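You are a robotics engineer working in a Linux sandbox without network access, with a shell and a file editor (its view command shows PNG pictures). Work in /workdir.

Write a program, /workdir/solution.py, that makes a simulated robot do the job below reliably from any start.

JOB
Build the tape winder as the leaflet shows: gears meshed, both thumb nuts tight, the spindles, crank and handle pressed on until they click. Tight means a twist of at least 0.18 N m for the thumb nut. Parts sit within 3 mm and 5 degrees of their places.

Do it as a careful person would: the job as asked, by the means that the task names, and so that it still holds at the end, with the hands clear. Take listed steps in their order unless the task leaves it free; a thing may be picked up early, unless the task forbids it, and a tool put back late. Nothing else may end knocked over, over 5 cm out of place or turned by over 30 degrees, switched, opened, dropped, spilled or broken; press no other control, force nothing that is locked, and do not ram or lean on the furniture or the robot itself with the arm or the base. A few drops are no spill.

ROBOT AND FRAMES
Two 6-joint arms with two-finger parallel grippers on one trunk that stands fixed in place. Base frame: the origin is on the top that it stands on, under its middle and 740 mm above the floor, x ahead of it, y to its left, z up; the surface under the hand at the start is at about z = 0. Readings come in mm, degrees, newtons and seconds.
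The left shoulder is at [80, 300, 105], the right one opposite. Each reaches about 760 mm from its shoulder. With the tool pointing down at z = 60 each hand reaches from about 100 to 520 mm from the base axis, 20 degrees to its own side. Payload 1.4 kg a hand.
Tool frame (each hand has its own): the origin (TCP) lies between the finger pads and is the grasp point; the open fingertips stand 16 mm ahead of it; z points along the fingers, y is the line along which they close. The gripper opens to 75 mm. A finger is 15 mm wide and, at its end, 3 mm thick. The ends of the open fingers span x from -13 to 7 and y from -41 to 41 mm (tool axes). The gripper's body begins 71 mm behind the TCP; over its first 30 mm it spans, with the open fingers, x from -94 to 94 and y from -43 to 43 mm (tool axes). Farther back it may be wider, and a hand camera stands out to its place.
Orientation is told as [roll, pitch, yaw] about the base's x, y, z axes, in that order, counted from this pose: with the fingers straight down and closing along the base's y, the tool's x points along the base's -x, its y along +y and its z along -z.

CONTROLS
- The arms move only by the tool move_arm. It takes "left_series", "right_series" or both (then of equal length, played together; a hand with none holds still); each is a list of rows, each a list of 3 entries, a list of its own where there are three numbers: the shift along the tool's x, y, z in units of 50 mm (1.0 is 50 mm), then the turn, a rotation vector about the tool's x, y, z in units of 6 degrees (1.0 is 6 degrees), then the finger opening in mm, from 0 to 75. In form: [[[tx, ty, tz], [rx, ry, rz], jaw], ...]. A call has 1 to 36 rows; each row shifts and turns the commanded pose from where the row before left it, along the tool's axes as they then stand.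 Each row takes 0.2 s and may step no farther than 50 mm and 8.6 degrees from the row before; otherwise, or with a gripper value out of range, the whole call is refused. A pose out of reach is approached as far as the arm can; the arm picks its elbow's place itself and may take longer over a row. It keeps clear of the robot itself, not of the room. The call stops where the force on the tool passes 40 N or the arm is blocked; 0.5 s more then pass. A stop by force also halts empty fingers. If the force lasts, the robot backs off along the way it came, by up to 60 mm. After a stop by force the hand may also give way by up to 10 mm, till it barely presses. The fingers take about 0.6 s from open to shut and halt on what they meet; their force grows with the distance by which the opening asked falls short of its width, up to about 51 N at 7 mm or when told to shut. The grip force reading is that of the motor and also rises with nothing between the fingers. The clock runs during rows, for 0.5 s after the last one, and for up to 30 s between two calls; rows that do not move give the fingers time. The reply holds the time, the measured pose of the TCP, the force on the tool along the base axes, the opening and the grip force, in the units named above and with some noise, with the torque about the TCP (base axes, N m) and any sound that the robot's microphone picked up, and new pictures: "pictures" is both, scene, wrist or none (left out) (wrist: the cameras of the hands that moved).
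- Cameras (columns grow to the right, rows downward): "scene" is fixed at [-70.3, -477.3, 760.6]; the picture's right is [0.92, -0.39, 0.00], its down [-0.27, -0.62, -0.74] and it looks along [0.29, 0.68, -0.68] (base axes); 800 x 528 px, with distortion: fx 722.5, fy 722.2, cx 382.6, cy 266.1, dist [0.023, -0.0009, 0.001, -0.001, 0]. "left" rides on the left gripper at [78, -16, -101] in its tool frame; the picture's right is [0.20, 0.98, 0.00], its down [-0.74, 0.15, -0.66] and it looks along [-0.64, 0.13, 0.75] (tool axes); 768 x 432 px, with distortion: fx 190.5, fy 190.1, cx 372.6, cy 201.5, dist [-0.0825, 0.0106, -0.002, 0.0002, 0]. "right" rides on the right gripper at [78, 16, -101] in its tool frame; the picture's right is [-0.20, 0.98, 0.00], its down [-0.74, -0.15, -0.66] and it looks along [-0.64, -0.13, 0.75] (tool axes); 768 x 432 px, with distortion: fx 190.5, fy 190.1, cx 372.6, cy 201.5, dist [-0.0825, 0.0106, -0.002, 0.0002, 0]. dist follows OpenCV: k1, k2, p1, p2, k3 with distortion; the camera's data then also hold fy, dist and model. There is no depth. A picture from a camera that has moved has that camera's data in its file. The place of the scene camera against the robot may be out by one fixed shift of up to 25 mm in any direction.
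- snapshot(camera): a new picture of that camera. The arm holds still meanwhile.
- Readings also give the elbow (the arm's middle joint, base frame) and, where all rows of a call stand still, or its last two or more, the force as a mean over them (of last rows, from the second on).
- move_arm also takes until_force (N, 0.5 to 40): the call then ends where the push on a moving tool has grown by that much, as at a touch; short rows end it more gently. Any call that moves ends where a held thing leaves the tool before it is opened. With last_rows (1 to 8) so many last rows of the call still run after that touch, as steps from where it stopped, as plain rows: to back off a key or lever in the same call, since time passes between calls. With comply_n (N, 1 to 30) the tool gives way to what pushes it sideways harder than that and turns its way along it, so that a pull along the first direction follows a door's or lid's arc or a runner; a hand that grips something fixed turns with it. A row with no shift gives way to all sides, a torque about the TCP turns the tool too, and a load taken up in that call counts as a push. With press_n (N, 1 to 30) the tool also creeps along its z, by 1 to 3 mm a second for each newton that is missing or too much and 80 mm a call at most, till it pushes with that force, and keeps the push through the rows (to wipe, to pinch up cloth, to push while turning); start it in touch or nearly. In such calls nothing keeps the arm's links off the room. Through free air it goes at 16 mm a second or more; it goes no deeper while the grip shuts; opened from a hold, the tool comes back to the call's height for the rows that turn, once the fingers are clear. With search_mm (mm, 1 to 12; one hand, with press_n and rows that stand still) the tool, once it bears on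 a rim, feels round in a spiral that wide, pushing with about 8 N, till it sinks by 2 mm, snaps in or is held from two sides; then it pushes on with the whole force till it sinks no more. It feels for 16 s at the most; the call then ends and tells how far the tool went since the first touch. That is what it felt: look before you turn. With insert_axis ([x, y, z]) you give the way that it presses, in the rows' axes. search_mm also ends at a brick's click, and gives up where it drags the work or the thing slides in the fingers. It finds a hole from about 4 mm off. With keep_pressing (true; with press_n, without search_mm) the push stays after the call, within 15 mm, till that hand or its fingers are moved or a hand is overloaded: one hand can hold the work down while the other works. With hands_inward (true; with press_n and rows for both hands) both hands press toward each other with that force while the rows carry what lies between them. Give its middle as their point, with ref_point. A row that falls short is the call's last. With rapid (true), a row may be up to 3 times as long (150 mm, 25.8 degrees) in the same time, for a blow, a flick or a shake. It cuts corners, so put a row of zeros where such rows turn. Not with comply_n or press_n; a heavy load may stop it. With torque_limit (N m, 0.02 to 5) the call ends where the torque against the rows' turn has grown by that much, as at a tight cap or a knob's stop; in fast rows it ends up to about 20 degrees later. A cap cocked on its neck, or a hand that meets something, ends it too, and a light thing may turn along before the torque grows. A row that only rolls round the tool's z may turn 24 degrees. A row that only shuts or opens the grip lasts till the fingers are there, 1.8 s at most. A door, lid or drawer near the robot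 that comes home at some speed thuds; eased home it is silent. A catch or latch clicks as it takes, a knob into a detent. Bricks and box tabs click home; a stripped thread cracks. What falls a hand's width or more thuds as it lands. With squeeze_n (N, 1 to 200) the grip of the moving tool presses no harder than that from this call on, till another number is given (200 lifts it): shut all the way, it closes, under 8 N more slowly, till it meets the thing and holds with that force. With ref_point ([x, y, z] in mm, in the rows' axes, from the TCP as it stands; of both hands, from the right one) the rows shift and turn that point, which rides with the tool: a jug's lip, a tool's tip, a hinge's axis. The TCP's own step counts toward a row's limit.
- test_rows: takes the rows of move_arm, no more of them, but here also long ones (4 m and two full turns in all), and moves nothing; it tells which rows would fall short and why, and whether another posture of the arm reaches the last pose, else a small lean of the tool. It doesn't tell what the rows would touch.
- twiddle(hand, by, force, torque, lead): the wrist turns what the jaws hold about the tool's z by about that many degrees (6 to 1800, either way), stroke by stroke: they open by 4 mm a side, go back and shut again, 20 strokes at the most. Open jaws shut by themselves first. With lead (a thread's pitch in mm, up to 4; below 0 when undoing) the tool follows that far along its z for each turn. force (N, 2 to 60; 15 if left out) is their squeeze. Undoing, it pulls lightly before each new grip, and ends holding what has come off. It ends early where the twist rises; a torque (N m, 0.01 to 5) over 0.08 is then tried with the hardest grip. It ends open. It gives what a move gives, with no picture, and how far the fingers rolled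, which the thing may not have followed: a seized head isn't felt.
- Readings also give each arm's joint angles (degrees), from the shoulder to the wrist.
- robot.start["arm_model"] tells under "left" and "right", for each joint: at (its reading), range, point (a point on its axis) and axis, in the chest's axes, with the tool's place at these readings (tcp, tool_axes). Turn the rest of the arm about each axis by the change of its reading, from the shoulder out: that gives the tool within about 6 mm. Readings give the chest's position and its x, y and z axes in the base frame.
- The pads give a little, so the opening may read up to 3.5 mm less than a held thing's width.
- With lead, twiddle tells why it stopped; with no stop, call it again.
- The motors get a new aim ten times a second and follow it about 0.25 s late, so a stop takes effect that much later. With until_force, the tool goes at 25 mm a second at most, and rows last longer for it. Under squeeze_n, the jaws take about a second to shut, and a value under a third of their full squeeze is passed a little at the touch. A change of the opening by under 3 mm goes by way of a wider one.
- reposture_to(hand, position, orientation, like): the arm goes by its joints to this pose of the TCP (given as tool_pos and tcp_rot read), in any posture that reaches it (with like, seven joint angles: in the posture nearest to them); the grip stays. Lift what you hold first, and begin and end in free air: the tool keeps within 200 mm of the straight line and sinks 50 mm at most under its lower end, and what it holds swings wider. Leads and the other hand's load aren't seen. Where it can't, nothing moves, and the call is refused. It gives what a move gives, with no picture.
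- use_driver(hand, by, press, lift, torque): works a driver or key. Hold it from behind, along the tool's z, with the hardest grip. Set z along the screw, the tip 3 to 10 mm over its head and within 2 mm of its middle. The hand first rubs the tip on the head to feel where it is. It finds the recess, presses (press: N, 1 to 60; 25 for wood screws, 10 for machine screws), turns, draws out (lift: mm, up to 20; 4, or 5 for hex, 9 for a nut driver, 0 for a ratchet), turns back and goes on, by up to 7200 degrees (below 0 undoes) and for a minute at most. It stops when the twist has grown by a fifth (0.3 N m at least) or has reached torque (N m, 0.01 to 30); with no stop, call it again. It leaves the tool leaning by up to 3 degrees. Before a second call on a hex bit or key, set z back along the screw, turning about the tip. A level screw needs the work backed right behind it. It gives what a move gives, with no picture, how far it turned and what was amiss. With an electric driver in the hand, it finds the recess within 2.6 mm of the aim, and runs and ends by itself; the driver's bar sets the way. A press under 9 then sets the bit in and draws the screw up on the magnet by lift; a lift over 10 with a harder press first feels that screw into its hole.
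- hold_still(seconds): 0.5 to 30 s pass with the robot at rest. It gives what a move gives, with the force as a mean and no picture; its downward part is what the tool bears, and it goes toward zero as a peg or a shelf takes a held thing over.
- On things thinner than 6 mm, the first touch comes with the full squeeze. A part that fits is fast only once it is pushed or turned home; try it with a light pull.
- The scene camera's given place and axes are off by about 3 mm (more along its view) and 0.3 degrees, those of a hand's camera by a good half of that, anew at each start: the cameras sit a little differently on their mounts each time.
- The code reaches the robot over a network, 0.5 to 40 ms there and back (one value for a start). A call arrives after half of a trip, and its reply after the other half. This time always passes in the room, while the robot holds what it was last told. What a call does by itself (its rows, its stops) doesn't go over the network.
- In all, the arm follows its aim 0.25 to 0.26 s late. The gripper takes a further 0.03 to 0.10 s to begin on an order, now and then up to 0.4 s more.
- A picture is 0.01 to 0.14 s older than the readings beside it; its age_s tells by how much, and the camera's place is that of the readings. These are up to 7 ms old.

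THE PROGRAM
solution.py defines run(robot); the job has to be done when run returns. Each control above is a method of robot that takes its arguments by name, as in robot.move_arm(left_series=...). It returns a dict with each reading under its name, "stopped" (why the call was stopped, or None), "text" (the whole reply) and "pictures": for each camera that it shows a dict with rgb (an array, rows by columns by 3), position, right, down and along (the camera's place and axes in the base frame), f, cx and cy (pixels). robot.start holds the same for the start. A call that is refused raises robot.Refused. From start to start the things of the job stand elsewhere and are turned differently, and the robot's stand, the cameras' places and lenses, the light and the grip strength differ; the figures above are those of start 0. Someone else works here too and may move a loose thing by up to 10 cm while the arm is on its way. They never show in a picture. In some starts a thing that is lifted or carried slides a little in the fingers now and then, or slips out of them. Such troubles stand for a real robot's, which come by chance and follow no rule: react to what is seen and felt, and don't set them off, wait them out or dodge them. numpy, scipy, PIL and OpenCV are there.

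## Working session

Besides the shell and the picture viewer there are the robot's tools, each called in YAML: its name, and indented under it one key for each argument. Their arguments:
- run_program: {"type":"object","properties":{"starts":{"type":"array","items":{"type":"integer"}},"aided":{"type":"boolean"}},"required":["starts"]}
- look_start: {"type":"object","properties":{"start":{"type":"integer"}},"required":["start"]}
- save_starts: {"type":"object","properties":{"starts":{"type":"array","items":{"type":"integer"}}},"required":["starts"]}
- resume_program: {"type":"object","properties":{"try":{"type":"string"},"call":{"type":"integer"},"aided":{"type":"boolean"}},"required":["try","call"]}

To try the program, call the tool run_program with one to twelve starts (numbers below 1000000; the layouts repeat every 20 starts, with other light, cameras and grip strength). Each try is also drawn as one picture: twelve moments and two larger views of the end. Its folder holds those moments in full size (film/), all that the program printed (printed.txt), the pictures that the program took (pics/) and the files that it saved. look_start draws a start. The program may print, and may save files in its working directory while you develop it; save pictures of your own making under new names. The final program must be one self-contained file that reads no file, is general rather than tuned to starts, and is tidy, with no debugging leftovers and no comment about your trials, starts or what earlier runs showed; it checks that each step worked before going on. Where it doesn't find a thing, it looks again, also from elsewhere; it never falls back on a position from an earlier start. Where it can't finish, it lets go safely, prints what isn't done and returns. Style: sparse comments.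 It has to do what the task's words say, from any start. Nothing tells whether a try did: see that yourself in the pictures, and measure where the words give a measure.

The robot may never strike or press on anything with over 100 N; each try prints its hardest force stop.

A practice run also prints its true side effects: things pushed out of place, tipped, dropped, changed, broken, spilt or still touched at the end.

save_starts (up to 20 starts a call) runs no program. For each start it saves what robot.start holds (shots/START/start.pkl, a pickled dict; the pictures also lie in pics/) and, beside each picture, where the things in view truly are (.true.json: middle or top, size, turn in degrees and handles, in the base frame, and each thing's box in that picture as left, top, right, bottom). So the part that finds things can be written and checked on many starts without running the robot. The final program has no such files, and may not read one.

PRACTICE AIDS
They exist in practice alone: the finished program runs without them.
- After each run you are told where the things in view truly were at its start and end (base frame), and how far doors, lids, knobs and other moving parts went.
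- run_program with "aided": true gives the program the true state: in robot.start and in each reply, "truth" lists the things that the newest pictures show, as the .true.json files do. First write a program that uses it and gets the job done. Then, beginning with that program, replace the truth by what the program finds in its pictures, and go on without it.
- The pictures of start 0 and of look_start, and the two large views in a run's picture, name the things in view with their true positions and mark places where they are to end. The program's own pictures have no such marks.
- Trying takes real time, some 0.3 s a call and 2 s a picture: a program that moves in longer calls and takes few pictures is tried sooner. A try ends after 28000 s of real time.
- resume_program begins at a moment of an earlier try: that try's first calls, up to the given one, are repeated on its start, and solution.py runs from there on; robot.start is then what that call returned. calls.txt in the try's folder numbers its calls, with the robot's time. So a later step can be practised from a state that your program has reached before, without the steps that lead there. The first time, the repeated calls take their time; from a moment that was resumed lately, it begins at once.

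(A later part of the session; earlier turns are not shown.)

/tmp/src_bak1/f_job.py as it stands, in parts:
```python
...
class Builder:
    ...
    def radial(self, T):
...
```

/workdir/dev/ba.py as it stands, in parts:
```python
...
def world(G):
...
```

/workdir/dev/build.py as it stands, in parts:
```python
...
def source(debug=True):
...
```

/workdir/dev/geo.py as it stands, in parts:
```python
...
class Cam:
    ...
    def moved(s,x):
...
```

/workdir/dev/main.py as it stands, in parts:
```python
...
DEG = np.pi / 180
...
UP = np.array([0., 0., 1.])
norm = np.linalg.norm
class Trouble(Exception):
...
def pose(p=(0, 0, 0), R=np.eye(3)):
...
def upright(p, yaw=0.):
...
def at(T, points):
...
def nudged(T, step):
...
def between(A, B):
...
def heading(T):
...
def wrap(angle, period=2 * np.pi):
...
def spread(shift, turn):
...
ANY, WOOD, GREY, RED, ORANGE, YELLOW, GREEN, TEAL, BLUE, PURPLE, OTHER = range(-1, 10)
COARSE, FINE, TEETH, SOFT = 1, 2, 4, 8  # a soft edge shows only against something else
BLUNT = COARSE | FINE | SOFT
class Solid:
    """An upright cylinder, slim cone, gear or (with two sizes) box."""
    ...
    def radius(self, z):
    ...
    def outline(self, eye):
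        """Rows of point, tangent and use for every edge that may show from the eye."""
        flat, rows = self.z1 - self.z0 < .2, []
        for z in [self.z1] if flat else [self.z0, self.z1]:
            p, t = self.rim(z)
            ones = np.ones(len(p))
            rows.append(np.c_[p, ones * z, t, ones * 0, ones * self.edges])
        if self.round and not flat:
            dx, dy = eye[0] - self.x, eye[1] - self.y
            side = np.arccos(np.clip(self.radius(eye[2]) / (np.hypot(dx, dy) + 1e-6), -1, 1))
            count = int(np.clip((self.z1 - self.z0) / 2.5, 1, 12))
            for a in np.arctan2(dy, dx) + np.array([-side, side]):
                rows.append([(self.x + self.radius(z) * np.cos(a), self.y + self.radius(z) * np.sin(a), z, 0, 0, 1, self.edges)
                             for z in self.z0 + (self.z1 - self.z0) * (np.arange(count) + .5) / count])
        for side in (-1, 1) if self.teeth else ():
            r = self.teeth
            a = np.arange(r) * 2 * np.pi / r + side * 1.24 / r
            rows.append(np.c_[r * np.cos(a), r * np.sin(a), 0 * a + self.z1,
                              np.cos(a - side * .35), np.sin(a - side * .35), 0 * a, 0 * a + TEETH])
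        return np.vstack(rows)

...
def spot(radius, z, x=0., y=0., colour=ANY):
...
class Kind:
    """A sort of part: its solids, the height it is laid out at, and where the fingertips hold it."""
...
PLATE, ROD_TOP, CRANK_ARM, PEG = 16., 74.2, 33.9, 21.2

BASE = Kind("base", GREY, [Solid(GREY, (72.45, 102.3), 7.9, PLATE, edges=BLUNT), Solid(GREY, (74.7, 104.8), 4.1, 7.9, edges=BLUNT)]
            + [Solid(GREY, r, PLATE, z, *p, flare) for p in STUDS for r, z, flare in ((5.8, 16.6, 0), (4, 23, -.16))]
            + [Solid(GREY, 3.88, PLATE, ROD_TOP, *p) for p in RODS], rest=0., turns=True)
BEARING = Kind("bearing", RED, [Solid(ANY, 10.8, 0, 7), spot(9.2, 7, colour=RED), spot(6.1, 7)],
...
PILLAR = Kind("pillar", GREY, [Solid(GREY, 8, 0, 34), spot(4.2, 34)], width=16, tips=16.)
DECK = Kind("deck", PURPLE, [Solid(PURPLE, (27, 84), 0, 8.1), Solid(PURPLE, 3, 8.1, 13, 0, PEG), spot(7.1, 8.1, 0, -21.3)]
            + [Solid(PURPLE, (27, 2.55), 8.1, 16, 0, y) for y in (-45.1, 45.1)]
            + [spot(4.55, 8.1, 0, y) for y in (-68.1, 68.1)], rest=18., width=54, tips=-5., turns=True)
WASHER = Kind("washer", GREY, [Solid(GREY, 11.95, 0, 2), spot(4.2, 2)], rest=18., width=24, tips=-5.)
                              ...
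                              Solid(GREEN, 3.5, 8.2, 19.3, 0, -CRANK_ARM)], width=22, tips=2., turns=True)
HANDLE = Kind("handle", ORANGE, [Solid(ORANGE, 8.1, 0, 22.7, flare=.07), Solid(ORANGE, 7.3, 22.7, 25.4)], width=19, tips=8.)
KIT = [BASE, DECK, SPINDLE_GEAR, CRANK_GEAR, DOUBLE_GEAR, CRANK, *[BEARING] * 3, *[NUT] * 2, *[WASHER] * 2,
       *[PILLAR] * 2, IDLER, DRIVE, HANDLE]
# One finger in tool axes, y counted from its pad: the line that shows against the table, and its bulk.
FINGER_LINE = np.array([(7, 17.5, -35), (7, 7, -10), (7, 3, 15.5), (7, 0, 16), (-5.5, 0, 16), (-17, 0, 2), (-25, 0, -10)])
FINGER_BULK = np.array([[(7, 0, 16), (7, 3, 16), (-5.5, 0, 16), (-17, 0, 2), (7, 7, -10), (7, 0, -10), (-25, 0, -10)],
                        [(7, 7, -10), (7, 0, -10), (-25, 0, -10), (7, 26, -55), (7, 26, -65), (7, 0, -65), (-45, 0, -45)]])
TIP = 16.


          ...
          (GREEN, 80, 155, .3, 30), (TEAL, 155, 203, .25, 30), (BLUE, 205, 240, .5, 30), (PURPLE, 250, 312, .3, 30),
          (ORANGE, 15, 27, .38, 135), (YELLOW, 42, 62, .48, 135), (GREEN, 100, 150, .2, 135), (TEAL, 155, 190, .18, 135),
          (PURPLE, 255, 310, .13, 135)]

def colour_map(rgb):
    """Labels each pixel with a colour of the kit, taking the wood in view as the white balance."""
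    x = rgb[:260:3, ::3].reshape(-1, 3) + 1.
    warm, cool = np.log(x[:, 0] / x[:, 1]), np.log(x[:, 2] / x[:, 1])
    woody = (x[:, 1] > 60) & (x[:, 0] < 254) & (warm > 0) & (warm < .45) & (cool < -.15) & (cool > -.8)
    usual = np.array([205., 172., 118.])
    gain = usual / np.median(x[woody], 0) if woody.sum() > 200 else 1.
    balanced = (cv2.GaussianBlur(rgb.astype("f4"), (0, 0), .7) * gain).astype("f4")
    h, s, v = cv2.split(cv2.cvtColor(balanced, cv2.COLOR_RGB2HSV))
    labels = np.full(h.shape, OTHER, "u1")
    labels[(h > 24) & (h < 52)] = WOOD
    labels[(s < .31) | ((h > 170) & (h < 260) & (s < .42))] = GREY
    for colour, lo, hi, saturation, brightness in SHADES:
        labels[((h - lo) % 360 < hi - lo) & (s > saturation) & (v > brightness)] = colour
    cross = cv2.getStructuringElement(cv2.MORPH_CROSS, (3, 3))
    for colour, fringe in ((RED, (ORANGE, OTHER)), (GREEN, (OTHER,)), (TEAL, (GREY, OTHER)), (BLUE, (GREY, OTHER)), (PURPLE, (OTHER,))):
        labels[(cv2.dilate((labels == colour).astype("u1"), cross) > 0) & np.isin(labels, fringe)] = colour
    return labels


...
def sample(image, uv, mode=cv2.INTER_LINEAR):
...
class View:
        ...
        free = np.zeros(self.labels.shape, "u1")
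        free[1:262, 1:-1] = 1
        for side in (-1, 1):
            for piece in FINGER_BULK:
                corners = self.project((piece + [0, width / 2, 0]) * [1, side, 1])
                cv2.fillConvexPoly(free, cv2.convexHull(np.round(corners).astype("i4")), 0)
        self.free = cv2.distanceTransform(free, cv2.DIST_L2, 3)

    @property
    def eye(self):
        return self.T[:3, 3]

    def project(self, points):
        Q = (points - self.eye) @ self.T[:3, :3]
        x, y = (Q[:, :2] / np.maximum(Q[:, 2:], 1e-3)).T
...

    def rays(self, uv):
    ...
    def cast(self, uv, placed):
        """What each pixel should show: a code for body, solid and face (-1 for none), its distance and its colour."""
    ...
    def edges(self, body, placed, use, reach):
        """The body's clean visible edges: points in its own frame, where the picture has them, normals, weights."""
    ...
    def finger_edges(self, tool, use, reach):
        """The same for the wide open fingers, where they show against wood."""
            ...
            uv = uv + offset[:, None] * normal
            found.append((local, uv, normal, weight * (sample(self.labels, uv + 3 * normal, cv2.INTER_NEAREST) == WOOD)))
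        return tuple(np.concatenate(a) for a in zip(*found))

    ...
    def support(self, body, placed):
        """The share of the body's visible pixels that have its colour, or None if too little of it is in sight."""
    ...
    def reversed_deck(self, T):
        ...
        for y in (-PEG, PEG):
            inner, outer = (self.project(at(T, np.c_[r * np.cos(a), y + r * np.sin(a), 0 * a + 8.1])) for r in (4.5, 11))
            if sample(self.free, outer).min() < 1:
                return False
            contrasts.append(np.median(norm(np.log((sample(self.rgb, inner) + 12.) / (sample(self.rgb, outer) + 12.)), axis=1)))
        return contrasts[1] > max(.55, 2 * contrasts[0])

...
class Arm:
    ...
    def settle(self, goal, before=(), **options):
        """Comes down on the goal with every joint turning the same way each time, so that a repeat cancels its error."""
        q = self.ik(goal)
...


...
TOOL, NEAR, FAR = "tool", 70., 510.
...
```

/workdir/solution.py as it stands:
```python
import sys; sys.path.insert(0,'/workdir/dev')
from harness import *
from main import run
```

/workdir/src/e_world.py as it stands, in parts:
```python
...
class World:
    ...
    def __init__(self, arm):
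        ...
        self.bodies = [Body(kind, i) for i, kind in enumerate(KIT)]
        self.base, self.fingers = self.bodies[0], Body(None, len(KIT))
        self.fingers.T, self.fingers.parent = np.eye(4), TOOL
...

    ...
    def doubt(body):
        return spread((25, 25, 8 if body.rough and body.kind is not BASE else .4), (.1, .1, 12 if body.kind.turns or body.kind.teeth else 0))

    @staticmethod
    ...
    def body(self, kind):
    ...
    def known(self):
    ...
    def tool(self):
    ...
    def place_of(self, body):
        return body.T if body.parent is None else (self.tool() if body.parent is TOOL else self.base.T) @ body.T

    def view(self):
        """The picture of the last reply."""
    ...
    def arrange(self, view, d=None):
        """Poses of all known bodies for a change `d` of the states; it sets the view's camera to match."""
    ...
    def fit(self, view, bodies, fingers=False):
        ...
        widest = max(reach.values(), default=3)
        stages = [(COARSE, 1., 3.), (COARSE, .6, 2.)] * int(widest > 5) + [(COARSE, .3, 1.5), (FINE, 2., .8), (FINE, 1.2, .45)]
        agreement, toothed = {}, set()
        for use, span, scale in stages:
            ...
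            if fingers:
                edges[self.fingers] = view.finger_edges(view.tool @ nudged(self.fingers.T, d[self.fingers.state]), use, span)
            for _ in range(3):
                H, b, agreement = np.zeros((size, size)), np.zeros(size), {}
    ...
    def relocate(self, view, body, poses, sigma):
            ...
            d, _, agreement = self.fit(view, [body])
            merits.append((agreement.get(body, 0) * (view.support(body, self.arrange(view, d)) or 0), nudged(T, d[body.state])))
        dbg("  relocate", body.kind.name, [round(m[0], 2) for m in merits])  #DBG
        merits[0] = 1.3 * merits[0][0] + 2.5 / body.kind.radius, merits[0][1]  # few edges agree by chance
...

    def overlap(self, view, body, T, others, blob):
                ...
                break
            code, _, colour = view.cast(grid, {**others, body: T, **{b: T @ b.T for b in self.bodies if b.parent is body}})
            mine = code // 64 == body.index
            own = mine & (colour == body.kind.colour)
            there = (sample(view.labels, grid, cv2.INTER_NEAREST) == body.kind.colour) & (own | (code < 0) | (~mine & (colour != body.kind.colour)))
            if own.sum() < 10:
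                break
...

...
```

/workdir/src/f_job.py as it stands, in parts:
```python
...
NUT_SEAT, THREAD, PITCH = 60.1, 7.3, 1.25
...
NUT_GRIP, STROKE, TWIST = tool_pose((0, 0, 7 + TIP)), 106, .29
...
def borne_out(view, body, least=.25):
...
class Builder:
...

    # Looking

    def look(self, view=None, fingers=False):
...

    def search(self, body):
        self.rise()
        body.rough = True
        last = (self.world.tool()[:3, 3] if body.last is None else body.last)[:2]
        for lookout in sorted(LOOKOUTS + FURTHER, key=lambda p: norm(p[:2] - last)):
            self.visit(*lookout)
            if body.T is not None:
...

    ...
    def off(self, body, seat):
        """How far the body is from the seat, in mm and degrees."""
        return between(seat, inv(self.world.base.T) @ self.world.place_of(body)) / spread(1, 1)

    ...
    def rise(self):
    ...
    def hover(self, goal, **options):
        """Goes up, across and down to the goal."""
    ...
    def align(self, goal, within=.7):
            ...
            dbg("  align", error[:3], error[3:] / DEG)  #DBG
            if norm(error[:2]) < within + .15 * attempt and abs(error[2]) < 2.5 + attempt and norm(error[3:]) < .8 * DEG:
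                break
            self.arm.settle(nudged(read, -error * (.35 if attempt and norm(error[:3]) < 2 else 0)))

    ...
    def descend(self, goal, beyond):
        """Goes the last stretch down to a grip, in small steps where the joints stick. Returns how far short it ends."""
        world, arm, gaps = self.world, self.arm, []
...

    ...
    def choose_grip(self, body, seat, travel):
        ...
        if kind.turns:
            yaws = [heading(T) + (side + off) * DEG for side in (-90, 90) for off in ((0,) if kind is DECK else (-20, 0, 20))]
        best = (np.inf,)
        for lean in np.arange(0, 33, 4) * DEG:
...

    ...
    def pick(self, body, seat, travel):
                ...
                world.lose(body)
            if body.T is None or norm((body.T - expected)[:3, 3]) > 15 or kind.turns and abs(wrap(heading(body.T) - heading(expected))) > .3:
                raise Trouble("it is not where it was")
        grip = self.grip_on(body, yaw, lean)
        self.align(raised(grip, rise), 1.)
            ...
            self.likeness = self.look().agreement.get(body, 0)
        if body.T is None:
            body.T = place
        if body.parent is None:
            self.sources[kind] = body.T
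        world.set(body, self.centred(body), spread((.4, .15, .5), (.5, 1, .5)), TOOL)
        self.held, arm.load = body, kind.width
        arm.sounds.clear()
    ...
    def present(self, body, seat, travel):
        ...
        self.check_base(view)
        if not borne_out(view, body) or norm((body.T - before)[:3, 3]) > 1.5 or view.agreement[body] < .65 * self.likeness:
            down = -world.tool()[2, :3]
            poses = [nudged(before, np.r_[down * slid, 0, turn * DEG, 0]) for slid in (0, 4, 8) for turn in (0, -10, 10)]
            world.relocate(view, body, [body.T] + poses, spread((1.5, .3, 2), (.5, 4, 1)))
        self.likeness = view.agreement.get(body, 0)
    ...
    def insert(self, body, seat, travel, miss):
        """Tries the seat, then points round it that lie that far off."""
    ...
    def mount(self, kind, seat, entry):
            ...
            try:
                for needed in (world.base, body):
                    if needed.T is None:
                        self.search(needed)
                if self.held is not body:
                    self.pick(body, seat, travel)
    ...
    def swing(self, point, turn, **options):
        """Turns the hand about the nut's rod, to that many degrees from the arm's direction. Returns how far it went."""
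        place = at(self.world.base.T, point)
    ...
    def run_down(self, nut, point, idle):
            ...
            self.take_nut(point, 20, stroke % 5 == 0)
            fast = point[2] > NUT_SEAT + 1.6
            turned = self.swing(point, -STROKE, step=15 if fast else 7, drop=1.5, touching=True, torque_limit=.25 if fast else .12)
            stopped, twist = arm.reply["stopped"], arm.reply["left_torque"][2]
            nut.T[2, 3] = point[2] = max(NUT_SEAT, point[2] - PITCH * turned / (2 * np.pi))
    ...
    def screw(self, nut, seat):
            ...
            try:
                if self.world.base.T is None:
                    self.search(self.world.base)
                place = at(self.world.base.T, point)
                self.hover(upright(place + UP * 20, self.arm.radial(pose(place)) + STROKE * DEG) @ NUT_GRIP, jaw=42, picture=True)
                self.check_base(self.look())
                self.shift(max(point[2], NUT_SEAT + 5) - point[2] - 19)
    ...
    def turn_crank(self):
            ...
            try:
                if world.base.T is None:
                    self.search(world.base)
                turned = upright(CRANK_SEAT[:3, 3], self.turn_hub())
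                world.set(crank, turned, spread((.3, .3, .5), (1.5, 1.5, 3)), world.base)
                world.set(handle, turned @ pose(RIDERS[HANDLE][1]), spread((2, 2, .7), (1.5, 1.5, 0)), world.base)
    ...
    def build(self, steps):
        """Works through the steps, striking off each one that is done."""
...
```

```bash
cd /workdir; cp -r src dev/src_028; python3 - <<'E'
import sys,re; sys.path.insert(0,'dev'); from ed import sub
sub('b','''                rows.append([(self.x + self.radius(z) * np.cos(a), self.y + self.radius(z) * np.sin(a), z, 0, 0, 1, self.edges)
                             for z in self.z0 + (self.z1 - self.z0) * (np.arange(count) + .5) / count])
''','''                rows.append([(self.x + r * np.cos(a), self.y + r * np.sin(a), z, 0, 0, 1, self.edges)
                             for z, r in zip(levels, self.radius(levels))])
''')
sub('b','''            for a in np.arctan2(dy, dx) + np.array([-side, side]):
''','''            levels = self.z0 + (self.z1 - self.z0) * (np.arange(count) + .5) / count
            for a in np.arctan2(dy, dx) + np.array([-side, side]):
''')
sub('b','''BASE = Kind("base", GREY, [Solid(GREY, (72.45, 102.3), 7.9, PLATE, edges=BLUNT), Solid(GREY, (74.7, 104.8), 4.1, 7.9, edges=BLUNT)]
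''','''BASE = Kind("base", GREY, [Solid(GREY, (72.45, 102.3), 7.9, PLATE, edges=BLUNT),
                           Solid(GREY, (74.7, 104.8), 4.1, 7.9, edges=BLUNT)]
''')
sub('b','''Solid(PURPLE, 3, 8.1, 13, 0, PEG), spot(7.1, 8.1, 0, -21.3)]
''','''Solid(PURPLE, 3, 8.1, 13, 0, PEG),
                             spot(7.1, 8.1, 0, -21.3)]
''')
sub('b','''Solid(ORANGE, 7.3, 22.7, 25.4)], width=19''','''Solid(ORANGE, 7.3, 22.7, 25.4)],
              width=19''')
sub('b','''(-5.5, 0, 16), (-17, 0, 2), (-25, 0, -10)])
FINGER_BULK = np.array([[(7, 0, 16), (7, 3, 16), (-5.5, 0, 16), (-17, 0, 2), (7, 7, -10), (7, 0, -10), (-25, 0, -10)],
                        [(7, 7, -10), (7, 0, -10), (-25, 0, -10), (7, 26, -55), (7, 26, -65), (7, 0, -65), (-45, 0, -45)]])
''','''(-5.5, 0, 16), (-17, 0, 2), (-25, 0, -10)])
FINGER_BULK = np.array([
    [(7, 0, 16), (7, 3, 16), (-5.5, 0, 16), (-17, 0, 2), (7, 7, -10), (7, 0, -10), (-25, 0, -10)],
    [(7, 7, -10), (7, 0, -10), (-25, 0, -10), (7, 26, -55), (7, 26, -65), (7, 0, -65), (-45, 0, -45)]])
''')
sub('b','''FINGER_LINE = np.array([(7, 17.5''','''FINGER_LINE = np.array([
    (7, 17.5''')
sub('c','''(GREEN, 100, 150, .2, 135), (TEAL, 155, 190, .18, 135),
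          (PURPLE''','''(GREEN, 100, 150, .2, 135),
          (TEAL, 155, 190, .18, 135), (PURPLE''')
sub('c','''    for colour, fringe in ((RED, (ORANGE, OTHER)), (GREEN, (OTHER,)), (TEAL, (GREY, OTHER)), (BLUE, (GREY, OTHER)), (PURPLE, (OTHER,))):
        labels[(cv2.dilate((labels == colour).astype("u1"), cross) > 0) & np.isin(labels, fringe)] = colour
''','''    for colour, fringe in ((RED, ORANGE), (GREEN, OTHER), (TEAL, GREY), (BLUE, GREY), (PURPLE, OTHER)):
        labels[(cv2.dilate((labels == colour).astype("u1"), cross) > 0) & np.isin(labels, (fringe, OTHER))] = colour
''')
sub('c','''            found.append((local, uv, normal, weight * (sample(self.labels, uv + 3 * normal, cv2.INTER_NEAREST) == WOOD)))
''','''            on_wood = sample(self.labels, uv + 3 * normal, cv2.INTER_NEAREST) == WOOD
            found.append((local, uv, normal, weight * on_wood))
''')
sub('c','''            inner, outer = (self.project(at(T, np.c_[r * np.cos(a), y + r * np.sin(a), 0 * a + 8.1])) for r in (4.5, 11))
''','''            inner, outer = (self.project(at(T, np.c_[r * np.cos(a), y + r * np.sin(a), 0 * a + 8.1]))
                            for r in (4.5, 11))
''')
sub('c','''            contrasts.append(np.median(norm(np.log((sample(self.rgb, inner) + 12.) / (sample(self.rgb, outer) + 12.)), axis=1)))
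''','''            ratio = (sample(self.rgb, inner) + 12.) / (sample(self.rgb, outer) + 12.)
            contrasts.append(np.median(norm(np.log(ratio), axis=1)))
''')
sub('d','with every joint turning the same way each time, so that a repeat cancels its error.','with each joint always turning the same way, so that a repeat cancels its error.')
sub('e','''        return spread((25, 25, 8 if body.rough and body.kind is not BASE else .4), (.1, .1, 12 if body.kind.turns or body.kind.teeth else 0))
''','''        height = 8 if body.rough and body.kind is not BASE else .4
        return spread((25, 25, height), (.1, .1, 12 if body.kind.turns or body.kind.teeth else 0))
''')
sub('e','''        stages = [(COARSE, 1., 3.), (COARSE, .6, 2.)] * int(widest > 5) + [(COARSE, .3, 1.5), (FINE, 2., .8), (FINE, 1.2, .45)]
''','''        stages = [(COARSE, 1., 3.), (COARSE, .6, 2.)] if widest > 5 else []
        stages += [(COARSE, .3, 1.5), (FINE, 2., .8), (FINE, 1.2, .45)]
''')
sub('e','''                edges[self.fingers] = view.finger_edges(view.tool @ nudged(self.fingers.T, d[self.fingers.state]), use, span)
''','''                outline = view.tool @ nudged(self.fingers.T, d[self.fingers.state])
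                edges[self.fingers] = view.finger_edges(outline, use, span)
''')
sub('e','''            merits.append((agreement.get(body, 0) * (view.support(body, self.arrange(view, d)) or 0), nudged(T, d[body.state])))
''','''            support = view.support(body, self.arrange(view, d)) or 0
            merits.append((agreement.get(body, 0) * support, nudged(T, d[body.state])))
''')
sub('e','''            code, _, colour = view.cast(grid, {**others, body: T, **{b: T @ b.T for b in self.bodies if b.parent is body}})
''','''            borne = {b: T @ b.T for b in self.bodies if b.parent is body}
            code, _, colour = view.cast(grid, {**others, body: T, **borne})
''')
sub('e','''            there = (sample(view.labels, grid, cv2.INTER_NEAREST) == body.kind.colour) & (own | (code < 0) | (~mine & (colour != body.kind.colour)))
''','''            there = sample(view.labels, grid, cv2.INTER_NEAREST) == body.kind.colour
            there &= own | (code < 0) | (~mine & (colour != body.kind.colour))
''')
sub('e','''        return body.T if body.parent is None else (self.tool() if body.parent is TOOL else self.base.T) @ body.T
''','''        if body.T is None:
            raise Trouble(f"the {body.kind.name} is not where it was")
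        if body.parent is None:
            return body.T
        return (self.tool() if body.parent is TOOL else self.place_of(body.parent)) @ body.T
''')
# the job
sub('f','''    # Looking
''','''    @property
    def base(self):
        return self.world.place_of(self.world.base)

    # Looking
''')
s=open('src/f_job.py').read()
s=s.replace('''                if self.world.base.T is None:
                    self.search(self.world.base)
''','''                self.search(self.world.base)
''').replace('''                if world.base.T is None:
                    self.search(world.base)
''','''                self.search(world.base)
''').replace('''                for needed in (world.base, body):
                    if needed.T is None:
                        self.search(needed)
''','''                self.search(world.base)
                self.search(body)
''').replace('''    def search(self, body):
        self.rise()
''','''    def search(self, body):
        """Looks for the body from one lookout after another, unless its place is known."""
        if body.T is not None:
            return
        self.rise()
''')
s=s.replace('self.world.base.T','self.base').replace('world.base.T','self.base')
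open('src/f_job.py','w').write(s)
sub('f','''            if norm(error[:2]) < within + .15 * attempt and abs(error[2]) < 2.5 + attempt and norm(error[3:]) < .8 * DEG:
''','''            across, height, turn = norm(error[:2]), abs(error[2]), norm(error[3:])
            if across < within + .15 * attempt and height < 2.5 + attempt and turn < .8 * DEG:
''')
sub('f','Goes the last stretch down to a grip, in small steps where the joints stick. Returns how far short it ends.','Goes down to a grip, in small steps where the joints stick. Returns how far short it ends.')
sub('f','''            yaws = [heading(T) + (side + off) * DEG for side in (-90, 90) for off in ((0,) if kind is DECK else (-20, 0, 20))]
''','''            leeway = (0,) if kind is DECK else (-20, 0, 20)
            yaws = [heading(T) + (side + off) * DEG for side in (-90, 90) for off in leeway]
''')
sub('f','''            if body.T is None or norm((body.T - expected)[:3, 3]) > 15 or kind.turns and abs(wrap(heading(body.T) - heading(expected))) > .3:
                raise Trouble("it is not where it was")
''','''            moved = None if body.T is None else between(expected, body.T)
            if moved is None or norm(moved[:3]) > 15 or kind.turns and abs(moved[5]) > .3:
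                raise Trouble("it is not where it was")
''')
sub('f','''        if not borne_out(view, body) or norm((body.T - before)[:3, 3]) > 1.5 or view.agreement[body] < .65 * self.likeness:
            down = -world.tool()[2, :3]
            poses = [nudged(before, np.r_[down * slid, 0, turn * DEG, 0]) for slid in (0, 4, 8) for turn in (0, -10, 10)]
''','''        if not borne_out(view, body, max(.25, .65 * self.likeness)) or norm((body.T - before)[:3, 3]) > 1.5:
            down = -world.tool()[2, :3]
            poses = [nudged(before, np.r_[down * slid, 0, turn * DEG, 0])
                     for slid in (0, 4, 8) for turn in (0, -10, 10)]
''')
sub('f','''Turns the hand about the nut's rod, to that many degrees from the arm's direction. Returns how far it went.''','''Turns the hand about the rod, to that many degrees from the arm's direction. Returns how far it went.''')
sub('f','''            turned = self.swing(point, -STROKE, step=15 if fast else 7, drop=1.5, touching=True, torque_limit=.25 if fast else .12)
''','''            turned = self.swing(point, -STROKE, step=step, drop=1.5, touching=True, torque_limit=limit)
''')
sub('f','''            fast = point[2] > NUT_SEAT + 1.6
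''','''            step, limit = (15, .25) if point[2] > NUT_SEAT + 1.6 else (7, .12)
''')
sub('f','''                self.hover(upright(place + UP * 20, self.arm.radial(pose(place)) + STROKE * DEG) @ NUT_GRIP, jaw=42, picture=True)
''','''                above = upright(place + UP * 20, self.arm.radial(pose(place)) + STROKE * DEG)
                self.hover(above @ NUT_GRIP, jaw=42, picture=True)
''')
import build
for i,l in enumerate(build.source(False).split('\n')):
    if len(l)>120: print(i+1,len(l),l.strip())
E
diff <(cat dev/src_028/f_job.py) src/f_job.py | grep "^>" | grep "self.base" | cut -c1-170
```

```text
>         return between(seat, inv(self.base) @ self.world.place_of(body)) / spread(1, 1)
>         goal = self.base @ seat
>         return seat if body.kind.turns else upright(seat[:3, 3], yaw - heading(inv(body.T)) - heading(self.base))
>         return raised(self.base @ seat, height) @ inv(body.T)
>             place = at(self.base @ seat, [0, 0, min(off[2], 9.5) - 3.5])
>         left = upright(seat[:3, 3], heading(inv(self.base) @ world.place_of(body)))
>         place = at(self.base, point)
>         lift = at(self.base @ pose(clear), NUT_GRIP[:3, 3])[2] - world.tool()[2, 3]
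>         goal = upright(at(self.base, point), heading(world.tool())) @ NUT_GRIP
>         dbg("  nut", self.mounted[-1].T[:3, 3], between(world.tool(), goal)[:3], "base", self.base[:2, 3], heading(self.base) / DEG, arm.reply["time"])  #DBG
>         place, yaw, twists = at(self.base, point), heading(self.world.tool()), [0.]
>                 place = at(self.base, point)
>         axis = self.base @ CRANK_SEAT
>         yaw = out + np.clip(wrap(heading(self.base) + self.crank_angle() + np.pi / 2 - out), -100 * DEG, 100 * DEG)
>         place, turn = at(self.base, CRANK_SEAT[:3, 3]), CRANK_AT_REST - self.crank_angle()
>         x, y = self.base[:2, 3]
```

```bash
cd /workdir && ls && ls dev runs | head -100 && wc -l src/*.py && cat dev/build.py
```

```text
dev
pics
runs
shots
solution.py
src
start0
dev:
G.pkl
V.pkl
V2.pkl
__pycache__
ba.py
build.py
col.py
col2.py
drift.py
ed.py
exp_mesh_nut.py
exp_tight.py
f_job_024.py
full.py
geo.py
harness.py
inhand.py
kin.py
lab.py
lag.py
lag2.py
log.sh
main.py
model.py
mont.py
off.py
ovs.py
plot.py
replay.py
shape.py
show.py
slid.py
src_028
stats.py
t1.py
vis.py
x0.py
x1.py
x2.py

runs:
002_start0
003_start0
004_start0
004_start4
005_start0
006_start0
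007_start0
007_start4
008_start0
009_start20
009_start24
010_start41
010_start42
011_start0
012_start42
013_start42
014_start41
014_start42
015_start42
015_start43
016_start44
016_start45
016_start46
016_start47
017_start44
017_start45
017_start48
017_start49
018_start45
018_start48
018_start50
018_start51
019_start50
019_start52
020_start53
020_start54
020_start55
020_start56
020_start57
020_start58
021_start53
022_start53
022_start54
023_start60
023_start61
023_start62
023_start63
023_start64
023_start65
023_start66
023_start67
023_start68
023_start69
024_start68
024_start70
024_start71
024_start72
024_start73
   85 src/a_geo.py
  136 src/b_parts.py
  238 src/c_view.py
  126 src/d_arm.py
  344 src/e_world.py
  642 src/f_job.py
 1571 total
import glob,sys,re
def source(debug=True):
    s=''.join(open(f).read() for f in sorted(glob.glob('/workdir/src/*.py')))
    if not debug: s=''.join(l for l in s.splitlines(True) if '#DBG' not in l)
    return s
def load():
    import types,numpy as np
    open('/workdir/dev/main.py','w').write(source())
    m=types.ModuleType('main'); m.__file__='/workdir/dev/main.py'; sys.modules['main']=m
    np.set_printoptions(precision=2,suppress=True,linewidth=200)
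    m.dbg=lambda *a: print(*[round(float(x),2) if isinstance(x,(float,np.floating)) else x for x in a])
    exec(compile(source(),'/workdir/dev/main.py','exec'),m.__dict__); return m
if __name__=='__main__': open('/workdir/solution.py','w').write(source(False))
```

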